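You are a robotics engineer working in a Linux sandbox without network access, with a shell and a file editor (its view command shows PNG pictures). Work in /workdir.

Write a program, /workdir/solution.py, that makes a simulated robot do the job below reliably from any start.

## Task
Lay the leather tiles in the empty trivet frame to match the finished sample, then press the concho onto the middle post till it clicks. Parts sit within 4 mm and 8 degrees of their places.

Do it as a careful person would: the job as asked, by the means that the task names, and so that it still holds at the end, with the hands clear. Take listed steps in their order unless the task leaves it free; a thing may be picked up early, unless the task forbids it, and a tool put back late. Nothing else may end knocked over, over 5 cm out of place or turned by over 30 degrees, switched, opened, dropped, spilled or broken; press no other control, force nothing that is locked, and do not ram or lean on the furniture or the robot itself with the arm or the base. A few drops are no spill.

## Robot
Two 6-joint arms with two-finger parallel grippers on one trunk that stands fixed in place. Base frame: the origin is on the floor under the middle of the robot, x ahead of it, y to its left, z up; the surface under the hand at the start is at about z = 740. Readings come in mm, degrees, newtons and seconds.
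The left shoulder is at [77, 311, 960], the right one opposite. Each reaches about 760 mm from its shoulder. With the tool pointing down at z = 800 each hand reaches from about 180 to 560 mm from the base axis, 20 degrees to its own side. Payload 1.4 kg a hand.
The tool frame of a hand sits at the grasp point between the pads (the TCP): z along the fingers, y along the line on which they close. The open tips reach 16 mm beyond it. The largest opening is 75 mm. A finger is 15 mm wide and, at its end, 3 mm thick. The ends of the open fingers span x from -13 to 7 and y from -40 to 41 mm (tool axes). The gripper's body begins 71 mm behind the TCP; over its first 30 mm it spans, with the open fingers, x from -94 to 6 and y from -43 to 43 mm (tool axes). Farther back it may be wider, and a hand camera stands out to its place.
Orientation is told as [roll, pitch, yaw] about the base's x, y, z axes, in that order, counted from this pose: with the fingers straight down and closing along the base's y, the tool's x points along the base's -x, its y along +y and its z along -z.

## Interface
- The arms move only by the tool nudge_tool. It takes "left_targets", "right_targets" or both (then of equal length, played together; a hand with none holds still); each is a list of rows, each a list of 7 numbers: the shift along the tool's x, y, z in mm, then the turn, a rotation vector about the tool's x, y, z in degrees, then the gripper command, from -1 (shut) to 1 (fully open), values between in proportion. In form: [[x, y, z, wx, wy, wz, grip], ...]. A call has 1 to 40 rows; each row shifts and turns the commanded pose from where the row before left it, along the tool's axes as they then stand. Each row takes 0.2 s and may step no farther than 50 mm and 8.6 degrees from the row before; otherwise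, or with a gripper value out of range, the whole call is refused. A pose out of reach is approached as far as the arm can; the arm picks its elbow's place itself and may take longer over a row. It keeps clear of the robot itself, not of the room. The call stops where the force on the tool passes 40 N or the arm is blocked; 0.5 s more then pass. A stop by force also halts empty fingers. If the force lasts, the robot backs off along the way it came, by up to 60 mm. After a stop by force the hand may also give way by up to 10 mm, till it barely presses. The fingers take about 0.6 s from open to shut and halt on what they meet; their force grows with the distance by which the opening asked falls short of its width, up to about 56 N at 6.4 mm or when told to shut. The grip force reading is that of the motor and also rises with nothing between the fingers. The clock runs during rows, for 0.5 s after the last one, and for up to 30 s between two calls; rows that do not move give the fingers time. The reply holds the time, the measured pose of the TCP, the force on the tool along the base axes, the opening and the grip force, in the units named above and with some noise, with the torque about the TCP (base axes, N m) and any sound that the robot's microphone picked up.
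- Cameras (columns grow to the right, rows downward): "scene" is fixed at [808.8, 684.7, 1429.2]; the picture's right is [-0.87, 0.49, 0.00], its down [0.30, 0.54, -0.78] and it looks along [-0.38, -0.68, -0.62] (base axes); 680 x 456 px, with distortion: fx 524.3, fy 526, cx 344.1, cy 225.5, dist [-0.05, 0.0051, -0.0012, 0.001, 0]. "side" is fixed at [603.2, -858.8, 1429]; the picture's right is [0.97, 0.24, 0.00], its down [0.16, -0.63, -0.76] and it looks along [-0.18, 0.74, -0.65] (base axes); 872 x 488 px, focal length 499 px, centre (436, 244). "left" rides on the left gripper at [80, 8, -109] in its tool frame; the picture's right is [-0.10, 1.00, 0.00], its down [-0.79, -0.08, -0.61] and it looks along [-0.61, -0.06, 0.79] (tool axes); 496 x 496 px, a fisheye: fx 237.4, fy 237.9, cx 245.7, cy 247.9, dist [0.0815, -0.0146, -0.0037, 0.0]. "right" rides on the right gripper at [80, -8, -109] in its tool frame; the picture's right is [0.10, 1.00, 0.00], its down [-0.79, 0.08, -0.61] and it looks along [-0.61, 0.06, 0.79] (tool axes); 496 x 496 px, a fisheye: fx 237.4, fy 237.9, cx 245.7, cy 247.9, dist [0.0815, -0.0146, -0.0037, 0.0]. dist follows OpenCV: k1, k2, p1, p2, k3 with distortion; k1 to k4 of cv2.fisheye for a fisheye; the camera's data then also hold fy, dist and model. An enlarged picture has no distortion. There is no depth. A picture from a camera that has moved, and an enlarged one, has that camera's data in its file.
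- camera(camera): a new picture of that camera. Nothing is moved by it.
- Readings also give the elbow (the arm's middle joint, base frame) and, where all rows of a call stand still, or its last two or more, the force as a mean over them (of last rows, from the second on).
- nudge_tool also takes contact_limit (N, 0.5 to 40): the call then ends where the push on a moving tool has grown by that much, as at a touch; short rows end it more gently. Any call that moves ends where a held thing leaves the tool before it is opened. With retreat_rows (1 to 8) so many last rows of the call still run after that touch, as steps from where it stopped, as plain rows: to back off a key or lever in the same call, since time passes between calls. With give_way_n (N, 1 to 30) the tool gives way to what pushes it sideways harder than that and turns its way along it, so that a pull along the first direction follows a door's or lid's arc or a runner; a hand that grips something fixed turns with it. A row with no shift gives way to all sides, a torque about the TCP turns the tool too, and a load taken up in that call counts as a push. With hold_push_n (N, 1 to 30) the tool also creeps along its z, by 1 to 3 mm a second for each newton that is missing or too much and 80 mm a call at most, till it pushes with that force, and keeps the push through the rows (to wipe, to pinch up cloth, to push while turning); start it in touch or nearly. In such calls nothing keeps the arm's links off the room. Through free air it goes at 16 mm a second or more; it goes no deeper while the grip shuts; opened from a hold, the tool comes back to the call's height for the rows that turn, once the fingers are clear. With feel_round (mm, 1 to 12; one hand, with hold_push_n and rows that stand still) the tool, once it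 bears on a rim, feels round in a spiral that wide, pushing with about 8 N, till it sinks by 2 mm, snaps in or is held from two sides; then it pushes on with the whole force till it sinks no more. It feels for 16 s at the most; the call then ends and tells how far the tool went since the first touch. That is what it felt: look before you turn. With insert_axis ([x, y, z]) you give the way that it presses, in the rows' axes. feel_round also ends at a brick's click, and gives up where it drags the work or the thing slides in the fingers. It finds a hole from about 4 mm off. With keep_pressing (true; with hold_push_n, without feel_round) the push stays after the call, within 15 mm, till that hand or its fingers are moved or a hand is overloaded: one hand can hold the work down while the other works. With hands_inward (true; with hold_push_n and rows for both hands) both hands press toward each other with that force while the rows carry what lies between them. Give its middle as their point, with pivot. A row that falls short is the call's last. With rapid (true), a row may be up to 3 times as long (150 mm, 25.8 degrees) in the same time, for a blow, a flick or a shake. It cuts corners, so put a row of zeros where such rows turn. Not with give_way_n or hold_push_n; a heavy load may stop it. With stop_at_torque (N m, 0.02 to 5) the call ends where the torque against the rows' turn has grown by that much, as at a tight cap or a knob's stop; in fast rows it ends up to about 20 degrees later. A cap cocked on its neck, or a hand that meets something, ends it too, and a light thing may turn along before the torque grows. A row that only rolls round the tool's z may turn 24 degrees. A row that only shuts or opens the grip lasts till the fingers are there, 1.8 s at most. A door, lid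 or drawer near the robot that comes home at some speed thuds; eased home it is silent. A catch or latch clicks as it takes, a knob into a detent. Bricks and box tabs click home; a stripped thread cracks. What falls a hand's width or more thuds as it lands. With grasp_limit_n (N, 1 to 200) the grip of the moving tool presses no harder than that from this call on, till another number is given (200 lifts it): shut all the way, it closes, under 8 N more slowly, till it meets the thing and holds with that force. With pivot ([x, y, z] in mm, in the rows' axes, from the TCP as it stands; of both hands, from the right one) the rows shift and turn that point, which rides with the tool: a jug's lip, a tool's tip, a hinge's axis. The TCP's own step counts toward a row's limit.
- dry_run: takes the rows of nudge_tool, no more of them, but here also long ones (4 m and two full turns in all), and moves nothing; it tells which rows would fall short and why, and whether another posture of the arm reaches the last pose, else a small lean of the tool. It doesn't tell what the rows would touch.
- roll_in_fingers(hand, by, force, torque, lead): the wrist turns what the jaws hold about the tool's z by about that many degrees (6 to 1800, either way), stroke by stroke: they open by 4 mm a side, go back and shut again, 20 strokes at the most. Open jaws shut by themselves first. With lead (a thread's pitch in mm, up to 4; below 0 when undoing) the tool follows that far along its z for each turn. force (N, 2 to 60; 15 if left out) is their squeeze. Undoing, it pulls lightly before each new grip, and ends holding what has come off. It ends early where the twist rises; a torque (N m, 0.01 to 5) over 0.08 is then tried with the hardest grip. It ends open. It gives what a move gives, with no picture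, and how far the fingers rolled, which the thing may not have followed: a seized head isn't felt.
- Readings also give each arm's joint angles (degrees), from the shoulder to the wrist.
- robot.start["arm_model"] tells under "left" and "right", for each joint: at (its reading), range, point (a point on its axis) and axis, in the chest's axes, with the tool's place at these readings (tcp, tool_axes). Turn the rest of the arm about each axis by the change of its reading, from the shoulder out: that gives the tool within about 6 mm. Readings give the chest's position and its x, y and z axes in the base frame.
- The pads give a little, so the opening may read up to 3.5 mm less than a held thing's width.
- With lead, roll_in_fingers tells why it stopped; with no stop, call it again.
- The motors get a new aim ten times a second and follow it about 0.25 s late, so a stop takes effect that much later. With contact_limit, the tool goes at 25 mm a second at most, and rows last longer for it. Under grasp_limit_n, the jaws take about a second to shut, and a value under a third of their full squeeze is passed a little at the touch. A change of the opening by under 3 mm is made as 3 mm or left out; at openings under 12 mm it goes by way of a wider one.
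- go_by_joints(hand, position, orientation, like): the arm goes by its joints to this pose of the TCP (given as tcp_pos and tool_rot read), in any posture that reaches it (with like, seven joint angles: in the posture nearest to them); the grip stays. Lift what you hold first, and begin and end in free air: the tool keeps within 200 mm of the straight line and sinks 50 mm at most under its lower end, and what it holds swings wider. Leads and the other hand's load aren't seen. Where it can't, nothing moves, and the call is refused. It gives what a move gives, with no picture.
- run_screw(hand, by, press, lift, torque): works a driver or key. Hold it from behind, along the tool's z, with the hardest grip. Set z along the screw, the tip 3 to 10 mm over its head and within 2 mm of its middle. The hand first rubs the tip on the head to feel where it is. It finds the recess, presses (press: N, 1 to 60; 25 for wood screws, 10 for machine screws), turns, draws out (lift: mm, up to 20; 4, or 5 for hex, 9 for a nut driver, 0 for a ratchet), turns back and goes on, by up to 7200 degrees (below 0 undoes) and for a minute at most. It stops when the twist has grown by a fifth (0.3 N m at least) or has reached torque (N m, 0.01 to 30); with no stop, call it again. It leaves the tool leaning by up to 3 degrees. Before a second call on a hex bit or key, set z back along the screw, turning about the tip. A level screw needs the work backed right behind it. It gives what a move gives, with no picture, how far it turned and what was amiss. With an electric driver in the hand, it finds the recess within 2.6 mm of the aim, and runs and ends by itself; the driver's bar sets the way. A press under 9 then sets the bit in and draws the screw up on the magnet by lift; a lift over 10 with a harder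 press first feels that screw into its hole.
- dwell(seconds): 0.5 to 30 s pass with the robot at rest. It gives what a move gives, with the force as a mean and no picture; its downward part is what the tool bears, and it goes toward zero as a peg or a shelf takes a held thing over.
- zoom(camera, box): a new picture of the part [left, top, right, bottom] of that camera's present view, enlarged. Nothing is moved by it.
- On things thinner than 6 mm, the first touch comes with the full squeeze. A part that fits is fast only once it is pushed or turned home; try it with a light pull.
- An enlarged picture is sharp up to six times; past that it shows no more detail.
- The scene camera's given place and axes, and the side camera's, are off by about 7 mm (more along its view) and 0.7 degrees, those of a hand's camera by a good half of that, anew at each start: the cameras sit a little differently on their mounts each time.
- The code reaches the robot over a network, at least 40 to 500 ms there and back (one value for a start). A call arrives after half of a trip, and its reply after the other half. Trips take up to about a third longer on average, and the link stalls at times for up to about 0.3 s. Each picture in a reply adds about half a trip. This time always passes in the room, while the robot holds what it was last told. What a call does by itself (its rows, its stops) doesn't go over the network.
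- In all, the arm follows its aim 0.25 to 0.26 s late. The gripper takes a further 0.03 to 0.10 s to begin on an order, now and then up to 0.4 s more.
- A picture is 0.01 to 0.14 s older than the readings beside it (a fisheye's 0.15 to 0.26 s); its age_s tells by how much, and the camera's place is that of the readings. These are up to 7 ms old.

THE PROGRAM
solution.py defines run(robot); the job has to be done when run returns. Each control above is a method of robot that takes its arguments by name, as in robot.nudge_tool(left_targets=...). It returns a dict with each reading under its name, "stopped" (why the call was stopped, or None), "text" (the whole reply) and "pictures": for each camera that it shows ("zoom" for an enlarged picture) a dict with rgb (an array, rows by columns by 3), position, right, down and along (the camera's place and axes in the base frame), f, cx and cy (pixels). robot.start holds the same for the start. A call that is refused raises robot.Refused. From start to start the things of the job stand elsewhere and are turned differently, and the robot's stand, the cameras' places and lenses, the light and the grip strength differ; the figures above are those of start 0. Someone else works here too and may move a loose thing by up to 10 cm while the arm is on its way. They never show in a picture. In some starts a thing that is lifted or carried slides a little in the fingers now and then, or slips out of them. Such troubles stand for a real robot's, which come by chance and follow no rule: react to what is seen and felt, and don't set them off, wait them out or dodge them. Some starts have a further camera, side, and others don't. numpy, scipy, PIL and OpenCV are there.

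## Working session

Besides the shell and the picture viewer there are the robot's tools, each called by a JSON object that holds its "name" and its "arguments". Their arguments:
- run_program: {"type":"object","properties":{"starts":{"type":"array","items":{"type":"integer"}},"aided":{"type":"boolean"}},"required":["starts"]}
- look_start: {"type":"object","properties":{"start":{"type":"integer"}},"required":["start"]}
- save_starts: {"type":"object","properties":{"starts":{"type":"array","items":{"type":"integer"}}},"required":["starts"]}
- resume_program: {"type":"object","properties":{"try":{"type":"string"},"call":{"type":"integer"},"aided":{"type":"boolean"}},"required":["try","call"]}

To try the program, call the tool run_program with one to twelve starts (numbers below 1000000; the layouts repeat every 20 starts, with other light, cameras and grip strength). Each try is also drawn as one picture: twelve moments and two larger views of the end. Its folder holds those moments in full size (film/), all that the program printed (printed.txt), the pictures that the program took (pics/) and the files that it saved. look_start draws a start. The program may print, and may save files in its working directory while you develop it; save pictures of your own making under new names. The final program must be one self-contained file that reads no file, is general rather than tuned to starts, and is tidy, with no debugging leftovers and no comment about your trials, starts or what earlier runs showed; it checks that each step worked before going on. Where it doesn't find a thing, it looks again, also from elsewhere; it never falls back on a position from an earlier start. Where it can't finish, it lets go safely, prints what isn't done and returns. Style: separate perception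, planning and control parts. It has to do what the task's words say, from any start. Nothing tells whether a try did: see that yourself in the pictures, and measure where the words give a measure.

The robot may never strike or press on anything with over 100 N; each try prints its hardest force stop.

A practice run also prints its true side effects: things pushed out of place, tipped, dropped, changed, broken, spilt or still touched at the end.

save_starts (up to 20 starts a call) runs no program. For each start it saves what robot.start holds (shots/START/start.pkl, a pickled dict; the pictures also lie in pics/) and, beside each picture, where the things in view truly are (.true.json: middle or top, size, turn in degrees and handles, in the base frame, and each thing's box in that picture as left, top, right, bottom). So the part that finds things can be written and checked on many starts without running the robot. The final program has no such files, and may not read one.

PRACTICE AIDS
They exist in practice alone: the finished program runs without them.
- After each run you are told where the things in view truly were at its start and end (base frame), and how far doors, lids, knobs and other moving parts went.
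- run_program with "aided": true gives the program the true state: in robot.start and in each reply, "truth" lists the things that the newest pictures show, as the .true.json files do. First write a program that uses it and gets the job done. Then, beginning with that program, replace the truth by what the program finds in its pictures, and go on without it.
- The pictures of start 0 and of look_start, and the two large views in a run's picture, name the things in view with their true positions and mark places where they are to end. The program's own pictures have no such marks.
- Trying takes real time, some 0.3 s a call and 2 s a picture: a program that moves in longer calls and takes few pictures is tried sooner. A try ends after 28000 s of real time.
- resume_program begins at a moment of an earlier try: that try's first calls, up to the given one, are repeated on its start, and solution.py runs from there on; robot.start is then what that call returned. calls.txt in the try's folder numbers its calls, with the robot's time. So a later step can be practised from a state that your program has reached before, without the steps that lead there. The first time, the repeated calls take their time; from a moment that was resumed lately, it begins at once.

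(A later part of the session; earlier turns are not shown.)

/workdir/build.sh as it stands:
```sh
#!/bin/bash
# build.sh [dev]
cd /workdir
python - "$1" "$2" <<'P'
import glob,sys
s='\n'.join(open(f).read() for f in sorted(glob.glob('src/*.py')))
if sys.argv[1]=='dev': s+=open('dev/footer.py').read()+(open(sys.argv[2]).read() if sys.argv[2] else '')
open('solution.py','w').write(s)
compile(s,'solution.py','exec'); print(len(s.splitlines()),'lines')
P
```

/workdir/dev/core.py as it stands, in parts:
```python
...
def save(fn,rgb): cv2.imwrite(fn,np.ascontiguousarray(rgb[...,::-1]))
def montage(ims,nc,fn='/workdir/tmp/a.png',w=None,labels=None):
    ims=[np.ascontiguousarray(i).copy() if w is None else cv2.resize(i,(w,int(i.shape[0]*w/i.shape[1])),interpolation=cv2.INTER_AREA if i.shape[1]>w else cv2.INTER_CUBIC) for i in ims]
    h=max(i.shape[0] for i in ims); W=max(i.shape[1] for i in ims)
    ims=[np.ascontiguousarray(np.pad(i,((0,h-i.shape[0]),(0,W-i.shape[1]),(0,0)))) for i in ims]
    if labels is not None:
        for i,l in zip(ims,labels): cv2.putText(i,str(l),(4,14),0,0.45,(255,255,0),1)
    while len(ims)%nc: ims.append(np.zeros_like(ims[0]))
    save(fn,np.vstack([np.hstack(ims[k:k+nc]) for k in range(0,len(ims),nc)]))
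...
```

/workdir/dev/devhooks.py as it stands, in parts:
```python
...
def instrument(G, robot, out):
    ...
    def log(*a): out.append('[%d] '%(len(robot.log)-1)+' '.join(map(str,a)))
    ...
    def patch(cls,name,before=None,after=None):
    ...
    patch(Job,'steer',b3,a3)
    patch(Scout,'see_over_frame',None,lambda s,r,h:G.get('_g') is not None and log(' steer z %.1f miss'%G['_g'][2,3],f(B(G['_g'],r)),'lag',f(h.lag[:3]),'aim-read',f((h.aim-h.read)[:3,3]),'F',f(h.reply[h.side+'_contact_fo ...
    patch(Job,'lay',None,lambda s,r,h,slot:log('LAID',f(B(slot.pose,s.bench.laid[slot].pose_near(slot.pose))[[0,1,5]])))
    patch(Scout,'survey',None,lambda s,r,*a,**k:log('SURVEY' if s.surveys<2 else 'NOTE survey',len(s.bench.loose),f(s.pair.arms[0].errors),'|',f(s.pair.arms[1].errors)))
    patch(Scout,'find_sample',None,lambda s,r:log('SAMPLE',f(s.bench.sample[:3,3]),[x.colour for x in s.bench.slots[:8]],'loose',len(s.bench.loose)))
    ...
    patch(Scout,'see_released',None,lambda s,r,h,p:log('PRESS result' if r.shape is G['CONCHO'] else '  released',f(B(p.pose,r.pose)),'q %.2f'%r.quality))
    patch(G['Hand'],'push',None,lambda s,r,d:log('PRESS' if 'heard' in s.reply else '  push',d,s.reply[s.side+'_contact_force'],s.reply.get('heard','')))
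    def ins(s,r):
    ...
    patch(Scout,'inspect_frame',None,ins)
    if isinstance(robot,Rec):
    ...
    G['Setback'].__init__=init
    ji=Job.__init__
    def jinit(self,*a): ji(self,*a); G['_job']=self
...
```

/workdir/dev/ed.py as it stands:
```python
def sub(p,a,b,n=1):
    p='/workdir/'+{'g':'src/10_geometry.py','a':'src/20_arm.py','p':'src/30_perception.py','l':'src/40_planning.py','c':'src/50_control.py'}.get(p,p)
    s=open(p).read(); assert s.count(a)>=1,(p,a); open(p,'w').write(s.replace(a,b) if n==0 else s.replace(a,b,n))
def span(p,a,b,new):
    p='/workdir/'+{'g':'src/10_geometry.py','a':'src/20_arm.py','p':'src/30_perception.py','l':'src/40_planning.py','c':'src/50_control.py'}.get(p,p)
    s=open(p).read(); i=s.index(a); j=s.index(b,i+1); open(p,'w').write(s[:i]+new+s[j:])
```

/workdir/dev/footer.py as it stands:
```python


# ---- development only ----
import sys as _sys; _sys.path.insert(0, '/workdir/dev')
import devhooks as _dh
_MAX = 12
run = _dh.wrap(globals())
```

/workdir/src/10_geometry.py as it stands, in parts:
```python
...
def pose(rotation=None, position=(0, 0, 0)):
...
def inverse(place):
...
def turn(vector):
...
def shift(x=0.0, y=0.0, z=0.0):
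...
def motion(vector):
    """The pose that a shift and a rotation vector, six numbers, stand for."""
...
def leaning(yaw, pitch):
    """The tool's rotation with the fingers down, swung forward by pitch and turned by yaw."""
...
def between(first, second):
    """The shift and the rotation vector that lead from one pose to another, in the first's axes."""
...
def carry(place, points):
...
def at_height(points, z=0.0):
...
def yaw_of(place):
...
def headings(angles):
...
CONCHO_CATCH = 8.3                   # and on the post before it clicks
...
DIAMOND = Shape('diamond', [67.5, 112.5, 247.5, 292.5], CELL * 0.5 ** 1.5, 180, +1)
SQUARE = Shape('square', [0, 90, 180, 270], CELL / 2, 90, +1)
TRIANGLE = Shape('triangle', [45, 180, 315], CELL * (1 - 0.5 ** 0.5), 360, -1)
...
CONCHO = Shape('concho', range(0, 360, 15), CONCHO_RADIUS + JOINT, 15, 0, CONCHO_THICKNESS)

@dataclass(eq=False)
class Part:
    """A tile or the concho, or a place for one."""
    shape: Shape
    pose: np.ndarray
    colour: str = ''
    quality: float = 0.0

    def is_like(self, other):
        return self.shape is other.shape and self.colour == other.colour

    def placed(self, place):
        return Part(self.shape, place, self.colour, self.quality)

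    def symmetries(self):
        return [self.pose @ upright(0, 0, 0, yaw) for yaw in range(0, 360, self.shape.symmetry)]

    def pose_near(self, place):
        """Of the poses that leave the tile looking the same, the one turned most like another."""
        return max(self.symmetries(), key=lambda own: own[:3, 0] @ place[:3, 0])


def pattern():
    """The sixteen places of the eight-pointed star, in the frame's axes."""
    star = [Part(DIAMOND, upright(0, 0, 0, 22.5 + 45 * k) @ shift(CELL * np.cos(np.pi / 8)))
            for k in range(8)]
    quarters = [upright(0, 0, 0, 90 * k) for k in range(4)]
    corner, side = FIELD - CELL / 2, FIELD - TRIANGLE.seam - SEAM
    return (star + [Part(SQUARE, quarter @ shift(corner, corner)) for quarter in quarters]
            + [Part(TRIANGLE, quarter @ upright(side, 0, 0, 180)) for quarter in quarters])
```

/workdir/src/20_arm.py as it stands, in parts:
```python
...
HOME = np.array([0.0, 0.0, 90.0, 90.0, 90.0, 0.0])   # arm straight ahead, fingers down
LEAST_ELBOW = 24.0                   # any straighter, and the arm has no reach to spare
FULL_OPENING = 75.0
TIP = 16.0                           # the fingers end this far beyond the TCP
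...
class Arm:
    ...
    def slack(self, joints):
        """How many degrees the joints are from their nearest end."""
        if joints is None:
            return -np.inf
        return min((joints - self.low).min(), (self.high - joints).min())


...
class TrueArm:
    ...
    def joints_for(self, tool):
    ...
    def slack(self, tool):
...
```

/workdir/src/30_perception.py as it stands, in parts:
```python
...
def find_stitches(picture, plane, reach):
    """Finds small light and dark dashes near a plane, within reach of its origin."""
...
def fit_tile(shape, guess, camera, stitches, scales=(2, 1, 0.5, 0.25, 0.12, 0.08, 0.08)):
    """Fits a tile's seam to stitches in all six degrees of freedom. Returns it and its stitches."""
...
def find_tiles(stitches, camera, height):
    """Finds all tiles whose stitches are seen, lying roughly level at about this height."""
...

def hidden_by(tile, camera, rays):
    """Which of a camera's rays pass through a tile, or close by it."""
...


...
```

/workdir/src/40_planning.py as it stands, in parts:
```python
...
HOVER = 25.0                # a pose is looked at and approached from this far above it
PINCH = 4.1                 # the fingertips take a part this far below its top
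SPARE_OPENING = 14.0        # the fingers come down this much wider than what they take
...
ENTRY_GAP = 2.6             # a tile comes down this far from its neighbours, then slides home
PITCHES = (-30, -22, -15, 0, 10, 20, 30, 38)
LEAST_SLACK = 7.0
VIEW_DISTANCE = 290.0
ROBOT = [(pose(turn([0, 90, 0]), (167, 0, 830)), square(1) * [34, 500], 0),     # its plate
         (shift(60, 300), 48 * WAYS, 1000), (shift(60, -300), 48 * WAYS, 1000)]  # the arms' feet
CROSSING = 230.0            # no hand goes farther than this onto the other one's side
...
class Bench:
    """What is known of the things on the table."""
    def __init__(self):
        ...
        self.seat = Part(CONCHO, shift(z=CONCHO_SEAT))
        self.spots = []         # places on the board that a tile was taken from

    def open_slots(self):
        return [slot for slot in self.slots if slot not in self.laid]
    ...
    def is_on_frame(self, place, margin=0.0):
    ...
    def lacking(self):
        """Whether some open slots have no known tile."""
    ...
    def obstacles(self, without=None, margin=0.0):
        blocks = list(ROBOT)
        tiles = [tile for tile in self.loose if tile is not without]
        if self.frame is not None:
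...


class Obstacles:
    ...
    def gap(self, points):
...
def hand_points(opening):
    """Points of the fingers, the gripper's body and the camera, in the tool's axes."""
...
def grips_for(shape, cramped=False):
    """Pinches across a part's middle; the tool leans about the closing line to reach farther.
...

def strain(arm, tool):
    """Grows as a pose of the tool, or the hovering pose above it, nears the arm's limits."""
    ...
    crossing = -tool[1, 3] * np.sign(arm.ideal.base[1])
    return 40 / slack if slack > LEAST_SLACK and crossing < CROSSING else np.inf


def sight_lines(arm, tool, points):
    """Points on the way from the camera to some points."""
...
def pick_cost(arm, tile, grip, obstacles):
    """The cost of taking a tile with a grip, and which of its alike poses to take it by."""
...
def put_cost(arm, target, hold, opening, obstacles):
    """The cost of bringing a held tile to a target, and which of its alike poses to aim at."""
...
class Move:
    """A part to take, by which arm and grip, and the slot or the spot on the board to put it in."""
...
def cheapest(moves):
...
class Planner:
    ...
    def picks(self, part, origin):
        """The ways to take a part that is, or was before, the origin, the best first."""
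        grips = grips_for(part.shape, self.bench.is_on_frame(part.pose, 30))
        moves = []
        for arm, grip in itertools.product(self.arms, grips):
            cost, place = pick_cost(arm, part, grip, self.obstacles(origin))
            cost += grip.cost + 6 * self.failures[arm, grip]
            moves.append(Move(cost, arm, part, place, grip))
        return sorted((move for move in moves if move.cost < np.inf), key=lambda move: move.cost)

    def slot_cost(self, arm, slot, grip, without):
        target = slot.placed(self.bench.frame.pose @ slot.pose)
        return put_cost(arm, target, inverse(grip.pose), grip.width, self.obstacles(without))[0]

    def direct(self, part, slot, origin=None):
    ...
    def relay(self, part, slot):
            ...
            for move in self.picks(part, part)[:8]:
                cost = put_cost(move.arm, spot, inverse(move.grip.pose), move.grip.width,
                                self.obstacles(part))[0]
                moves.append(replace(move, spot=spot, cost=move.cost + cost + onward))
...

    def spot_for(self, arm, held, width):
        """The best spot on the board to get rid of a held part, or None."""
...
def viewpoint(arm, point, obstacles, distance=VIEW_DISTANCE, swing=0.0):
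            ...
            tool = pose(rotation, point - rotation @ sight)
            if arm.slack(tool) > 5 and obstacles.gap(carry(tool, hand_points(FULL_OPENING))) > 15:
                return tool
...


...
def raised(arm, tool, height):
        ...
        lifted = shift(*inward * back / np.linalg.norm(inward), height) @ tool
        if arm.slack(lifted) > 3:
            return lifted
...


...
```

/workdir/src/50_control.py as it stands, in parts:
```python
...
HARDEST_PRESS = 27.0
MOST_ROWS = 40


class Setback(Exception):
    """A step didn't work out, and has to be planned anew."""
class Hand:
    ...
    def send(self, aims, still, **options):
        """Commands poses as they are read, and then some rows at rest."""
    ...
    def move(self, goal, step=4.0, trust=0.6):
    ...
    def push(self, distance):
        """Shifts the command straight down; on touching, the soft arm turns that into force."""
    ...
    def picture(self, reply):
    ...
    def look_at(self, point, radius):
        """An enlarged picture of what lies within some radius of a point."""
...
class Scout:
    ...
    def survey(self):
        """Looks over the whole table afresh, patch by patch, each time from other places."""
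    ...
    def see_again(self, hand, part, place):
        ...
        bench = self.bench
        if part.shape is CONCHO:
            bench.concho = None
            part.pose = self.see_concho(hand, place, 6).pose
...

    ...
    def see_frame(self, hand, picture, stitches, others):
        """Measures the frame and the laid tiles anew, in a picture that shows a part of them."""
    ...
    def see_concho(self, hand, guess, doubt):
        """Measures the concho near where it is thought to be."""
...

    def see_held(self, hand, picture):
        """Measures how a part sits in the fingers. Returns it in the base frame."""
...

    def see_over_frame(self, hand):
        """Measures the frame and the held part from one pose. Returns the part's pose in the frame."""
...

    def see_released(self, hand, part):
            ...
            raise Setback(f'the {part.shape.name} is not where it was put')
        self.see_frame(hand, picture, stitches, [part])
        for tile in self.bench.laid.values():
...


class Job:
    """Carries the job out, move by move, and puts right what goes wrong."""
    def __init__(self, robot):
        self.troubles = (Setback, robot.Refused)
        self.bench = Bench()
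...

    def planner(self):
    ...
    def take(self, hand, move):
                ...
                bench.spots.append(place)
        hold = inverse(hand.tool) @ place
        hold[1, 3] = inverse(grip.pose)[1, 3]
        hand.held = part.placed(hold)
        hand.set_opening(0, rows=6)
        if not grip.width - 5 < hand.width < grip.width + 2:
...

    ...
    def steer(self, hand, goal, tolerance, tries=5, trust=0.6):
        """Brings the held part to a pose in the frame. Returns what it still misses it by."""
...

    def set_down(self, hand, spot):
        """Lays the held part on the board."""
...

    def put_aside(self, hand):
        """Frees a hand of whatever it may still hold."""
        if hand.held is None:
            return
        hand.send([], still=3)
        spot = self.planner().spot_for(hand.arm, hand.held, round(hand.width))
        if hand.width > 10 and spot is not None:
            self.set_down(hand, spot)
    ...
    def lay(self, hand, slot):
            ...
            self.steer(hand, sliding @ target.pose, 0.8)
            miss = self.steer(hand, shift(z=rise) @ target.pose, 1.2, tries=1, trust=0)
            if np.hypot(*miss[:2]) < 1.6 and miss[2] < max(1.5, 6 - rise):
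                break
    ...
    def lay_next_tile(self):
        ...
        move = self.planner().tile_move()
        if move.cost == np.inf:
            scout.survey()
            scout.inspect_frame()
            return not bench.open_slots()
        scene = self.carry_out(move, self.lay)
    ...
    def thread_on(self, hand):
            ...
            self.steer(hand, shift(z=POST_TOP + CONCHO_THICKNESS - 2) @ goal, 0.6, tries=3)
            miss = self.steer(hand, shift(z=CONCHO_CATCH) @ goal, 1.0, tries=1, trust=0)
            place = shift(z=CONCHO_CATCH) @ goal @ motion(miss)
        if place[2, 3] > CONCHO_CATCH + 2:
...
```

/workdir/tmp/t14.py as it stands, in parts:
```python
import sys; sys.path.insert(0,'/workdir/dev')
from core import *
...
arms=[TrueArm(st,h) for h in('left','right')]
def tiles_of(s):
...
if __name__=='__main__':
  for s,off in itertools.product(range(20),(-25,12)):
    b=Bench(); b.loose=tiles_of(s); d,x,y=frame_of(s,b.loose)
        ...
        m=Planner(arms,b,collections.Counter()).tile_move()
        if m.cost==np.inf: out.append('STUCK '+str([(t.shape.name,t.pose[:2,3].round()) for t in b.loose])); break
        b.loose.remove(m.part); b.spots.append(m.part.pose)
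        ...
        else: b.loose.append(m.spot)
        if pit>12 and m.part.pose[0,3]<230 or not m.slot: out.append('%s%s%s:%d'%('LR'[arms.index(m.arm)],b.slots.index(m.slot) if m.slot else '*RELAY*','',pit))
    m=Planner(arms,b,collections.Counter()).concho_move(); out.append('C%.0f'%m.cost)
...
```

```bash
cd /workdir; cat > tmp/t16.py <<'E'
import sys; sys.path.insert(0,'/workdir/tmp')
from t14 import *
import core
for s,off in ((3,-25),(4,-25),(7,-25),(12,-25),(13,-25),(14,-25),(0,12),(19,12)):
    b=Bench(); b.loose=tiles_of(s)
    for t in b.loose: t.pose=shift(off)@t.pose
    t=(min if off<0 else max)(b.loose,key=lambda t:t.pose[0,3]); ob=b.obstacles(t)
    print(s,t.shape.name,t.pose[:2,3].round(),round(yaw_of(t.pose)))
    rows=[]
    for arm in arms:
      for g in grips_for(t.shape):
        for pl in t.symmetries():
            tool=pl@g.pose; sl=min(arm.slack(tool),arm.slack(shift(z=HOVER)@tool))
            if sl<-5: continue
            hand=carry(tool,hand_points(g.width+SPARE_OPENING)); gap=ob.gap(np.vstack([hand,hand+[0,0,HOVER]]))
            sg=ob.gap(sight_lines(arm,tool,carry(t.pose,at_height(t.shape.loop))))
            q=arm.joints_for(tool)
            rows.append((min(sl-7,gap-1,sg+9),'LR'[arms.index(arm)],round(np.degrees(np.arcsin(-g.pose[2,0]))),round(sl),round(gap),round(sg),q.round().tolist()))
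    for r in sorted(rows,reverse=True)[:4]: print('   ',r[1:])
print(arms[0].ideal.low,arms[0].ideal.high)
E
python tmp/t16.py
```

```text
3 diamond [ 190. -305.] -84
    ('R', -30, 36, -2, 10, [-32.0, 30.0, 139.0, 38.0, 76.0, 26.0])
    ('R', -22, 30, -4, 5, [-29.0, 22.0, 145.0, 32.0, 78.0, 31.0])
    ('R', -15, 25, -7, -1, [-26.0, 15.0, 150.0, 27.0, 81.0, 35.0])
    ('L', 38, 23, -7, 26, [74.0, 69.0, 49.0, 28.0, 71.0, -27.0])
4 diamond [ 190. -405.] -84
    ('R', -30, 33, -2, 10, [-49.0, 39.0, 121.0, 50.0, 84.0, 11.0])
    ('R', -22, 40, -4, 5, [-48.0, 31.0, 128.0, 42.0, 85.0, 13.0])
    ('R', -15, 40, -7, -1, [-47.0, 24.0, 135.0, 35.0, 86.0, 14.0])
    ('R', 38, 14, -7, 21, [-11.0, 4.0, 161.0, 19.0, 128.0, 96.0])
7 diamond [ 190. -405.] -84
    ('R', -30, 33, -2, 10, [-49.0, 39.0, 121.0, 50.0, 84.0, 11.0])
    ('R', -22, 40, -4, 5, [-48.0, 31.0, 128.0, 42.0, 85.0, 13.0])
    ('R', -15, 40, -7, -1, [-47.0, 24.0, 135.0, 35.0, 86.0, 14.0])
    ('R', 38, 14, -7, 21, [-11.0, 4.0, 161.0, 19.0, 128.0, 96.0])
12 diamond [ 190. -255.] -84
    ('R', -30, 30, -2, 10, [-20.0, 27.0, 145.0, 31.0, 71.0, 38.0])
    ('R', -22, 24, -4, 5, [-16.0, 19.0, 151.0, 27.0, 74.0, 44.0])
    ('R', -15, 20, -7, -1, [-11.0, 12.0, 155.0, 23.0, 78.0, 49.0])
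    ('L', 38, 50, -7, 21, [72.0, 56.0, 75.0, 16.0, 70.0, -28.0])
13 diamond [ 190. -305.] -84
    ('R', -30, 36, -2, 10, [-32.0, 30.0, 139.0, 38.0, 76.0, 26.0])
    ('R', -22, 30, -4, 5, [-29.0, 22.0, 145.0, 32.0, 78.0, 31.0])
    ('R', -15, 25, -7, -1, [-26.0, 15.0, 150.0, 27.0, 81.0, 35.0])
    ('L', 38, 23, -7, 21, [74.0, 69.0, 49.0, 28.0, 71.0, -27.0])
14 diamond [ 190. -205.] -84
    ('R', -30, 26, -2, 10, [-6.0, 24.0, 149.0, 24.0, 66.0, 52.0])
    ('R', -22, 21, -4, 5, [-0.0, 17.0, 154.0, 21.0, 71.0, 59.0])
    ('R', 30, 15, -6, 18, [17.0, 3.0, 158.0, 25.0, 61.0, -103.0])
    ('R', -15, 18, -7, -1, [5.0, 10.0, 157.0, 19.0, 76.0, 66.0])
0 diamond [625.  82.] 78
    ('L', -30, -4, 26, 62, [10.0, 85.0, 23.0, 61.0, 62.0, 113.0])
19 triangle [630. 240.] 163
[-148.  -88.   24.  -88.    2. -118.] [173. 118. 175.  88. 178. 118.]
```

```bash
cd /workdir; cat > tmp/e1.py <<'E'
import sys; sys.path.insert(0,'/workdir/dev')
from ed import *
sub('a',"LEAST_ELBOW = 24.0 ","LEAST_ELBOW = 17.0 ")
sub('a','''        """How many degrees the joints are from their nearest end."""''','''        """How many degrees the joints are from their nearest end; the elbow's count half."""''')
sub('a',"return min((joints - self.low).min(), (self.high - joints).min())","return min(((joints - self.low) / [1, 1, 2, 1, 1, 1]).min(), (self.high - joints).min())")
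sub('l',"PITCHES = (-30, -22, -15, 0, 10, 20, 30, 38)\nLEAST_SLACK = 7.0","PITCHES = (-38, -30, -22, -15, 0, 10, 20, 30, 38, 45)\nLEAST_SLACK, EASY_SLACK = 2.5, 7.0")
sub('l',"    return 40 / slack if slack > LEAST_SLACK and crossing < CROSSING else np.inf","""    if slack < LEAST_SLACK or crossing > CROSSING:
        return np.inf
    return 40 / slack + 8 * max(EASY_SLACK - slack, 0)""")
sub('l',"        if arm.slack(lifted) > 3:","        if arm.slack(lifted) > LEAST_SLACK:")
sub('l',"if arm.slack(tool) > 5 and","if arm.slack(tool) > 6 and")
sub('p','''def hidden_by(''','''def match_tile(picture, shape, guess):
    """Measures a tile that is close to a guessed pose; its quality is 0 if it isn't there."""
    stitches = find_stitches(picture, guess, 55)
    fits = [fit_tile(shape, guess, picture.pose, stitches)[0]]
    if fits[0].quality < 0.6:
        fits += find_tiles(stitches, picture.pose, guess[2, 3])
    fits = [fit.placed(fit.pose_near(guess)) for fit in fits
            if fit.shape is shape and np.linalg.norm((fit.pose - guess)[:3, 3]) < 12]
    return max(fits, key=lambda fit: fit.quality, default=Part(shape, guess))


def hidden_by(''')
span('c',"    def see_held(","    def see_over_frame(",'''    def see_part(self, hand, picture, shape, guess):
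        """Measures a part near a guessed pose, in a close-up if the picture is too coarse."""
        if shape is CONCHO:
            return self.see_concho(hand, guess, 4.5)
        tile = match_tile(picture, shape, guess)
        if tile.quality < 0.75:
            closer = match_tile(hand.look_at(guess[:3, 3], 48), shape, guess)
            tile = max(tile, closer, key=lambda fit: fit.quality)
        if tile.quality < 0.45:
            raise Setback(f'the {shape.name} is not where it should be')
        return tile

    def see_held(self, hand, picture):
        """Measures how a part sits in the fingers. Returns it in the base frame."""
        held = hand.held
        if hand.width < 15:
            raise Setback(f'the {held.shape.name} has left the fingers')
        guess = hand.tool @ held.pose
        place = self.see_part(hand, picture, held.shape, guess).pose_near(guess)
        held.pose = inverse(hand.tool) @ place
        return held.placed(place)

''')
span('c',"        if part.shape is CONCHO:\n            part = self.see_concho(hand, guess, 5)","        self.see_frame(hand, picture, stitches, [part])","        part = self.see_part(hand, picture, part.shape, guess)\n")
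sub('c','''    def set_down(self''','''    def sink(self, hand, goal):
        """Lowers the held part to a pose right below it, with a shove against the joints' friction."""
        miss = self.steer(hand, goal, 0, tries=1, trust=0)
        if miss[2] > 1:
            hand.push(min(miss[2], 3))
            miss = between(goal, self.scout.see_over_frame(hand))
        return miss

    def set_down(self''')
sub('c','''            miss = self.steer(hand, shift(z=rise) @ target.pose, 1.2, tries=1, trust=0)
            if np.hypot(*miss[:2]) < 1.6 and miss[2] < max(1.5, 6 - rise):''','''            miss = self.sink(hand, shift(z=rise) @ target.pose)
            if np.hypot(*miss[:2]) < 2 and miss[2] < max(1.3, 6 - rise):''')
sub('c','''            miss = self.steer(hand, shift(z=CONCHO_CATCH) @ goal, 1.0, tries=1, trust=0)
            place = shift(z=CONCHO_CATCH) @ goal @ motion(miss)''','''            caught = shift(z=CONCHO_CATCH) @ goal
            place = caught @ motion(self.sink(hand, caught))''')
sub('c','''        if hand.held is None:
            return
        hand.send([], still=3)
        spot = self.planner().spot_for(hand.arm, hand.held, round(hand.width))
''','''        if hand.opening > 0:
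            return
        hand.send([], still=3)
        spot = hand.held and self.planner().spot_for(hand.arm, hand.held, round(hand.width))
''')
sub('c',"self.troubles = (Setback, robot.Refused)","self.troubles = (Setback, robot.Refused, *FAILED_FITS)")
sub('c',"MOST_ROWS = 40\n","MOST_ROWS = 40\nFAILED_FITS = (ValueError, IndexError, cv2.error)     # what an unexpected picture can raise\n")
sub('dev/devhooks.py',"    ji=Job.__init__","""    def pr(*a):
        e=sys.exc_info()[1]
        if e is not None and not isinstance(e,(G['Setback'],Done)): builtins.print(traceback.format_exc()[-700:]); log('SETBACK EXC',repr(e))
        elif e is None: builtins.print(*a)
    G['print']=pr
    ji=Job.__init__""")
sub('dev/devhooks.py',"patch(G['Hand'],'push',None,lambda s,r,d:log('PRESS' if 'heard' in s.reply else '  push',d,","patch(G['Hand'],'push',None,lambda s,r,d:log('PRESS' if 'heard' in s.reply else '  push','%.1f'%d,")
E
python tmp/e1.py; ./build.sh dev; cat dev/core.py | head -30; python tmp/t14.py 2>&1 | grep -E "STUCK|RELAY|Cinf" | cut -c1-150
```

```text
1906 lines
import glob,sys,pickle,time,json
for _f in sorted(glob.glob('/workdir/src/*.py')):
    exec(compile(open(_f).read(),_f,'exec'))
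np.set_printoptions(suppress=True,precision=2,linewidth=200)
def campose(p):
    U,_,V=np.linalg.svd(np.array([p['right'],p['down'],p['along']]).T); return pose(U@V,p['position'])
def save(fn,rgb): cv2.imwrite(fn,np.ascontiguousarray(rgb[...,::-1]))
def montage(ims,nc,fn='/workdir/tmp/a.png',w=None,labels=None):
    ims=[np.ascontiguousarray(i).copy() if w is None else cv2.resize(i,(w,int(i.shape[0]*w/i.shape[1])),interpolation=cv2.INTER_AREA if i.shape[1]>w else cv2.INTER_CUBIC) for i in ims]
    h=max(i.shape[0] for i in ims); W=max(i.shape[1] for i in ims)
    ims=[np.ascontiguousarray(np.pad(i,((0,h-i.shape[0]),(0,W-i.shape[1]),(0,0)))) for i in ims]
    if labels is not None:
        for i,l in zip(ims,labels): cv2.putText(i,str(l),(4,14),0,0.45,(255,255,0),1)
    while len(ims)%nc: ims.append(np.zeros_like(ims[0]))
    save(fn,np.vstack([np.hstack(ims[k:k+nc]) for k in range(0,len(ims),nc)]))
def draw(pic,st=None,tiles=()):
    im=pic.rgb.copy()
    if st is not None and len(st):
        for p,t in zip(pic.pixels(st.rays),st.thread): cv2.circle(im,tuple(np.rint(p).astype(int)),1,(0,255,0) if t>0 else (0,0,255),-1)
    for t in tiles:
        P=pic.pixels(carry(inverse(pic.pose)@t.pose,at_height(t.shape.outline)))
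        cv2.polylines(im,[np.rint(P*16).astype(np.int32)],True,(255,0,255),1,cv2.LINE_AA,4)
    return im
def truth(s):
    th={}
    for f in glob.glob(f'/workdir/shots/{s%20}/pics/*.true.json'):
        for t in json.load(open(f))['things']: th[tuple(t['centre'])]=t
    return list(th.values())
0 12 16 (49, 487, -105) L*RELAY*:38 C3 4.7
3 -25 16 (22, 350, -5) L0:15 STUCK [('diamond', array([ 190., -305.])), ('triangle', array([346., 281.])), ('triangle', array([444., 254.])), ('triang
4 -25 16 (38, 450, -85) STUCK [('diamond', array([ 190., -405.])), ('triangle', array([291., 264.])), ('triangle', array([213., -29.])), ('triangle', 
7 -25 16 (32, 450, -95) STUCK [('diamond', array([ 190., -405.])), ('triangle', array([233., 206.])), ('triangle', array([398., 207.])), ('triangle', 
12 -25 16 (43, 450, 25) STUCK [('diamond', array([ 190., -255.])), ('triangle', array([536., 344.])), ('triangle', array([515., 258.])), ('triangle', 
13 -25 16 (48, 400, -15) L0:15 STUCK [('diamond', array([ 190., -305.])), ('triangle', array([286., 289.])), ('triangle', array([364., 145.])), ('tria
14 -25 16 (49, 450, 55) STUCK [('diamond', array([ 190., -205.])), ('triangle', array([455., 423.])), ('triangle', array([373., 216.])), ('triangle', 
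19 12 16 (38, 487, -75) STUCK [('triangle', array([630., 240.]))] C3 3.5
```

```bash
cd /workdir; cat > tmp/e2.py <<'E'
import sys; sys.path.insert(0,'/workdir/dev')
from ed import *
span('l',"@dataclass(eq=False)\nclass Grip","def strain(",'''@dataclass(eq=False)
class Grip:
    """The tool's pose on a part, the part's pose in the shut fingers, its width there, the risk."""
    pose: np.ndarray
    hold: np.ndarray
    width: float
    cost: float


@functools.lru_cache(maxsize=None)
def grips_for(shape, awkward=False):
    """Pinches across a part's middle; the tool leans about the closing line to reach farther.

    For an awkward place there are also shallow pinches, askew ones and ones beside the middle.
    """
    closings = {DIAMOND: (67.5, 112.5), TRIANGLE: (0, 180)}.get(shape, (90,))
    asides, styles = (0,), [(PINCH, 0)]
    if awkward:
        asides = {DIAMOND: (0, -7, 7), SQUARE: (0, -12, 12)}.get(shape, asides)
        styles += [(3.0, 0), (2.0, 0)] + [(PINCH + 1, -7), (PINCH + 1, 7)] * (shape is not CONCHO)
    grips = []
    for closing, pitch, aside, (pinch, roll) in itertools.product(closings, PITCHES, asides, styles):
        line, across = headings([closing, closing + 90])
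        extent = shape.border @ line
        middle = line * (extent.max() + extent.min()) / 2 + aside * across
        depth = pinch - 3 * abs(np.sin(np.radians(pitch)))
        tips = pose(leaning(closing - 90, pitch), (*middle, -depth))
        risk = (pitch / 8) ** 2 + abs(aside) + 12 * abs(PINCH - pinch) + 2 * abs(roll)
        grips.append(Grip(tips @ pose(turn([roll, 0, 0])) @ shift(z=-TIP),
                          shift(z=TIP) @ inverse(tips), round(np.ptp(extent), 1), risk))
    return grips


''')
span('l',"        grips = grips_for(part.shape, self.bench.is_on","    def slot_cost(",'''        moves = []
        for awkward in (self.bench.is_on_frame(part.pose, 30), True):
            for arm, grip in itertools.product(self.arms, grips_for(part.shape, awkward)):
                cost, place = pick_cost(arm, part, grip, self.obstacles(origin))
                cost += grip.cost + 6 * self.failures[arm, grip]
                moves += [Move(cost, arm, part, place, grip)] * (cost < np.inf)
            if awkward or part is not origin or cheapest(moves).cost < 40:
                break
        return sorted(moves, key=lambda move: move.cost)

''')
sub('l',"moves += [Move(cost, arm, part, place, grip)] * (cost < np.inf)","if cost < np.inf:\n                    moves.append(Move(cost, arm, part, place, grip))")
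sub('l',"put_cost(arm, target, inverse(grip.pose), grip.width,","put_cost(arm, target, grip.hold, grip.width,")
sub('l',"""                cost = put_cost(move.arm, spot, inverse(move.grip.pose), move.grip.width,
                                self.obstacles(part))[0]""","""                cost, _ = put_cost(move.arm, spot, move.grip.hold, move.grip.width,
                                   self.obstacles(part))""")
sub('l',"        blocks = list(ROBOT)\n","        blocks = [(shift(-self.leeway) @ place, outline, top) for place, outline, top in ROBOT]\n")
sub('l',"        self.spots = []         # places on the board that a tile was taken from\n","        self.spots = []         # places on the board that a tile was taken from\n        self.leeway = 0.0       # how much of the safe distance from the robot is given up\n")
sub('c',"""        hold = inverse(hand.tool) @ place
        hold[1, 3] = inverse(grip.pose)[1, 3]
        hand.held = part.placed(hold)
""","""        x, _, z = (inverse(hand.tool) @ place)[:3, 3]
        hand.held = part.placed(pose(grip.hold[:3, :3], (x, grip.hold[1, 3], z)))
""")
sub('c',"""        if move.cost == np.inf:
            scout.survey()
""","""        if move.cost == np.inf:
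            bench.leeway = 0.0 if bench.lacking() else 10.0
            scout.survey()
""")
sub('tmp/t14.py',"        if m.cost==np.inf: out.append(","        if m.cost==np.inf and not b.leeway: b.leeway=10; out.append('LEEWAY'); continue\n        if m.cost==np.inf: out.append(")
sub('tmp/t14.py',"(-25,12)","(-27,18)")
sub('tmp/t14.py',"        if pit>12 and","        if np.abs(m.grip.pose@m.grip.hold-np.eye(4)).max()>1e-3: out.append('ROLL%d'%pit)\n        if pit>12 and")
E
python tmp/e2.py; ./build.sh dev; python tmp/t14.py 2>&1 | grep -E "STUCK|RELAY|Cinf|LEEW|ROLL|Error" | cut -c1-150
```

```text
1914 lines
0 18 16 (49, 493, -105) ROLL39 C3 4.4
3 -27 16 (22, 348, -5) L0:15 ROLL39 R3:39 C16 4.8
4 -27 16 (38, 448, -85) ROLL31 R6:31 R10:22 R11:22 R14:22 C3 5.0
7 -27 16 (32, 448, -95) ROLL31 R6:31 R11:22 C3 5.4
12 -27 16 (43, 448, 25) ROLL39 R5:39 L8:22 C3 5.3
13 -27 16 (48, 398, -15) L2:15 ROLL31 R5:31 L9:22 R10:22 C3 5.4
14 -27 16 (49, 448, 55) R6:15 ROLL31 R*RELAY*:31 L8:22 C3 7.0
19 18 16 (38, 493, -75) ROLL39 C3 3.9
```

```bash
cd /workdir; cat > dev/exp4.py <<'E'
_gf = grips_for
@functools.lru_cache(maxsize=None)
def grips_for(shape, awkward=False):
    if shape is CONCHO or awkward: return _gf(shape, awkward)
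    return [replace(g, cost=g.cost - 26) for g in _gf(shape, True) if np.abs(g.pose @ g.hold - np.eye(4)).max() > 1e-3 and np.abs(g.hold[0, 3]) < 6]
E
./build.sh dev dev/exp4.py
```

```text
1919 lines
```

{"name": "run_program", "arguments": {"starts": [19,14], "aided": true}}

```text
start 19: the program ran to its end; ended at 965 s after 622 calls; force stops 0; side effects: none; picture: runs/019_start19/film.png
truly, at the start (base frame, mm): leather diamond tile middle [308.0, 340.0, 754.0], turned 69.0 degrees; leather diamond tile middle [323.0, -343.0, 754.0], turned -86.0 degrees; leather diamond tile middle [566.0, -397.0, 754.0], turned -154.0 degrees; leather diamond tile middle [510.0, 113.0, 754.0], turned 45.0 degrees; leather diamond tile middle [433.0, 329.0, 754.0], turned 168.0 degrees; leather diamond tile middle [520.0, -240.0, 754.0], turned -83.0 degrees; leather diamond tile middle [602.0, 109.0, 754.0], turned -86.0 degrees; leather diamond tile middle [265.0, -355.0, 754.0], turned -84.0 degrees; leather triangle tile middle [350.0, 162.0, 754.0], turned 89.0 degrees; leather triangle tile middle [616.0, 241.0, 754.0], turned -17.0 degrees; leather triangle tile middle [453.0, -234.0, 754.0], turned -34.0 degrees; leather triangle tile middle [357.0, -440.0, 754.0], turned 13.0 degrees; leather square tile middle [546.0, 207.0, 754.0], turned -99.0 degrees; leather square tile middle [265.0, 130.0, 754.0], turned -46.0 degrees; leather square tile middle [265.0, -240.0, 754.0], turned -45.0 degrees; leather square tile middle [440.0, -348.0, 754.0], turned 174.0 degrees
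truly, at the end (base frame, mm): leather diamond tile middle [411.0, -17.0, 762.0], turned -67.0 degrees; leather diamond tile middle [389.0, -39.0, 762.0], turned 158.0 degrees; leather diamond tile middle [464.0, -39.0, 762.0], turned -157.0 degrees; leather diamond tile middle [442.0, -17.0, 762.0], turned -112.0 degrees; leather diamond tile middle [388.0, -70.0, 762.0], turned -158.0 degrees; leather diamond tile middle [411.0, -92.0, 762.0], turned 67.0 degrees; leather diamond tile middle [442.0, -93.0, 762.0], turned -68.0 degrees; leather diamond tile middle [464.0, -71.0, 762.0], turned 157.0 degrees; leather triangle tile middle [487.0, -55.0, 762.0], turned 1.0 degrees; leather triangle tile middle [424.0, 7.0, 762.0], turned 90.0 degrees; leather triangle tile middle [426.0, -116.0, 762.0], turned -90.0 degrees; leather triangle tile middle [364.0, -55.0, 762.0], turned 179.0 degrees; leather square tile middle [481.0, -1.0, 762.0], turned -135.0 degrees; leather square tile middle [371.0, -1.0, 762.0], turned -45.0 degrees; leather square tile middle [370.0, -108.0, 762.0], turned -45.0 degrees; leather square tile middle [481.0, -109.0, 762.0], turned -45.0 degrees
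Done.
calls 623 real 492 s

start 14: the program ran to its end; ended at 883 s after 575 calls; force stops 0; side effects: none; picture: runs/019_start14/film.png
truly, at the start (base frame, mm): leather diamond tile middle [266.0, 482.0, 754.0], turned 171.0 degrees; leather diamond tile middle [300.0, -90.0, 754.0], turned -82.0 degrees; leather diamond tile middle [249.0, -302.0, 754.0], turned -97.0 degrees; leather diamond tile middle [385.0, 395.0, 754.0], turned -95.0 degrees; leather diamond tile middle [378.0, 295.0, 754.0], turned -26.0 degrees; leather diamond tile middle [535.0, -255.0, 754.0], turned 48.0 degrees; leather diamond tile middle [277.0, 377.0, 754.0], turned -148.0 degrees; leather diamond tile middle [215.0, -205.0, 754.0], turned -84.0 degrees; leather triangle tile middle [478.0, 424.0, 754.0], turned -27.0 degrees; leather triangle tile middle [398.0, 218.0, 754.0], turned -86.0 degrees; leather triangle tile middle [456.0, -110.0, 754.0], turned -8.0 degrees; leather triangle tile middle [338.0, -296.0, 754.0], turned -15.0 degrees; leather square tile middle [547.0, 378.0, 754.0], turned -1.0 degrees; leather square tile middle [262.0, 250.0, 754.0], turned -37.0 degrees; leather square tile middle [215.0, -90.0, 754.0], turned -45.0 degrees; leather square tile middle [365.0, -197.0, 754.0], turned 111.0 degrees
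truly, at the end (base frame, mm): leather diamond tile middle [338.0, 81.0, 762.0], turned -157.0 degrees; leather diamond tile middle [413.0, 79.0, 762.0], turned -23.0 degrees; leather diamond tile middle [392.0, 57.0, 762.0], turned -68.0 degrees; leather diamond tile middle [392.0, 134.0, 762.0], turned -112.0 degrees; leather diamond tile middle [361.0, 135.0, 762.0], turned -68.0 degrees; leather diamond tile middle [360.0, 58.0, 762.0], turned 68.0 degrees; leather diamond tile middle [414.0, 110.0, 762.0], turned -158.0 degrees; leather diamond tile middle [339.0, 113.0, 762.0], turned 158.0 degrees; leather triangle tile middle [314.0, 96.0, 762.0], turned -180.0 degrees; leather triangle tile middle [436.0, 95.0, 762.0], turned 0.0 degrees; leather triangle tile middle [376.0, 158.0, 762.0], turned 90.0 degrees; leather triangle tile middle [376.0, 35.0, 762.0], turned -90.0 degrees; leather square tile middle [321.0, 151.0, 762.0], turned -45.0 degrees; leather square tile middle [429.0, 150.0, 762.0], turned -45.0 degrees; leather square tile middle [430.0, 41.0, 762.0], turned -45.0 degrees; leather square tile middle [322.0, 42.0, 762.0], turned 45.0 degrees
Done.
calls 576 real 451 s
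```

```bash
cd /workdir; python dev/sm.py 18
```

```text
(no output)
```

```bash
cd /workdir; python dev/sm.py 19 | cut -c1-400; grep -h "hold change\|slid" runs/019_start19/trace.txt | head -12; ./build.sh dev
```

```text
019_start14 
   [99] NOTE slid -0.0 0.5 1.0 -6.9 -2.7 -0.0 L0/0(11;0.6) 
   [121] NOTE slid 0.9 -1.0 2.1 6.6 -2.6 -0.1 L1/0(11;2.4) 
   [143] NOTE slid 0.3 0.2 0.7 -6.1 2.6 -0.2 L2/0(12;1.2) 
   !![160] R3/0 the right hand fell short
   
   [169] NOTE slid -0.0 0.5 1.0 -6.2 2.0 1.2 R3/-15(13;2.0) L4/0(11;0.7) 
   [219] NOTE slid 1.3 0.2 2.6 5.9 1.8 0.3 R5/0(13;0.2) 
   !![244] R6/0 the right hand stopped: stopped in row 8 (right hand): the held thing left the tool; the commanded pos
   
   [259] NOTE slid -0.3 0.5 0.5 -6.3 -2.3 0.1 R6/0(13;0.0) 
   [286] NOTE slid 0.0 0.4 1.3 -6.1 2.4 -0.3 L7/0(12;0.9) 
   [310] NOTE slid -0.1 -0.6 0.2 6.7 0.3 -0.1 L8/0(12;1.0) 
   [334] NOTE slid 0.1 0.5 1.4 -7.0 -0.3 -0.0 L9/0(12;0.1) 
   [359] NOTE slid 0.3 -0.3 0.8 6.7 0.1 -0.0 R10/0(14;0.5) 
   [388] NOTE slid -0.7 -0.5 0.8 6.8 0.1 -0.4 L11/0(13;0.4) L12/-15(14;0.9) L13/20(14;0.1) 
   [471] NOTE slid -0.2 -0.2 1.0 0.2 -7.2 0.5 L14/0(14;0.1) 
   [500] NOTE slid 0.8 -0.2 0.8 -0.1 7.0 0.1 R15/0(13;0.8) 
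   [521] NOTE inspect laid 16 worst 2.5 mm 0.6 deg loose 0 strays [] 
   !![522] LC/0 the left hand fell short
   
   !![525] RC/0 the concho is not where it was
   
   !![533] LC/10 the left hand fell short
   
   [566] PRESS 2.5 [-7.4, -6.9, 20.7] snap 
   [571] PRESS result 0.0 0.2 0.4 0.3 -0.3 -0.0 q 0.98 
   [574] NOTE inspect laid 16 worst 2.4 mm 0.5 deg loose 0 strays []
019_start19 
   [100] NOTE slid -0.0 -0.4 0.7 6.2 2.8 0.2 R0/10(14;0.6) 
   [134] NOTE slid 0.4 -0.7 2.4 6.2 -2.3 -0.4 L1/0(21;1.8) 
   [168] NOTE slid -0.3 0.6 0.2 -6.1 2.6 -0.4 L2/0(16;0.4) 
   [204] NOTE slid 0.2 0.5 0.3 -6.3 2.7 0.4 R3/0(14;0.9) 
   [229] NOTE slid -0.0 -0.4 0.6 6.5 2.7 -0.0 L4/0(15;1.8) 
   [260] NOTE slid -0.4 0.4 1.1 -6.1 -2.6 0.3 R5/0(13;0.9) 
   [291] NOTE slid -0.4 0.3 2.6 -6.0 -2.4 -1.9 L6/20(17;1.3) 
   [323] NOTE slid 0.6 0.2 0.6 -6.2 2.8 -0.2 R7/0(13;0.8) 
   [348] NOTE slid -0.6 -0.4 1.1 7.1 0.3 0.9 L8/10(13;0.5) 
   [376] NOTE slid -1.3 -0.5 0.0 6.9 0.2 0.1 L9/0(11;0.6) 
   [397] NOTE slid 0.0 0.6 0.5 -6.8 0.1 -0.4 R10/0(16;1.3) 
   [429] NOTE slid -0.3 0.6 -0.2 -7.1 -0.1 0.1 R11/0(13;0.6) 
   [456] NOTE slid -0.1 0.8 0.2 0.1 -6.6 -2.4 L12/20(22;0.1) 
   [500] NOTE slid -0.3 0.1 0.1 0.2 -7.5 0.1 L13/0(16;1.4) 
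   [533] NOTE slid -0.2 -0.5 0.2 0.1 -6.8 -0.7 R14/0(13;0.4) 
   [559] NOTE slid -0.2 -0.5 1.0 -0.1 -6.9 0.2 R15/0(10;0.7) 
   [573] NOTE inspect laid 16 worst 1.8 mm 0.9 deg loose 1 strays [('triangle', '48.8 -1.7 27.9', 0)] 
   [613] PRESS 2.5 [-2.8, 1.9, 13.7] snap 
   [618] PRESS result 0.1 -0.1 0.3 0.0 -0.1 0.1 q 0.94 
   [621] NOTE inspect laid 16 worst 1.8 mm 0.9 deg loose 0 strays []
[100] NOTE slid -0.0 -0.4 0.7 6.2 2.8 0.2
[134] NOTE slid 0.4 -0.7 2.4 6.2 -2.3 -0.4
[156]   hold change 0.0 -0.0 -0.0 -0.4 0.2 -0.1
[168] NOTE slid -0.3 0.6 0.2 -6.1 2.6 -0.4
[204] NOTE slid 0.2 0.5 0.3 -6.3 2.7 0.4
[229] NOTE slid -0.0 -0.4 0.6 6.5 2.7 -0.0
[260] NOTE slid -0.4 0.4 1.1 -6.1 -2.6 0.3
[291] NOTE slid -0.4 0.3 2.6 -6.0 -2.4 -1.9
[323] NOTE slid 0.6 0.2 0.6 -6.2 2.8 -0.2
[348] NOTE slid -0.6 -0.4 1.1 7.1 0.3 0.9
[376] NOTE slid -1.3 -0.5 0.0 6.9 0.2 0.1
[397] NOTE slid 0.0 0.6 0.5 -6.8 0.1 -0.4
1914 lines
```

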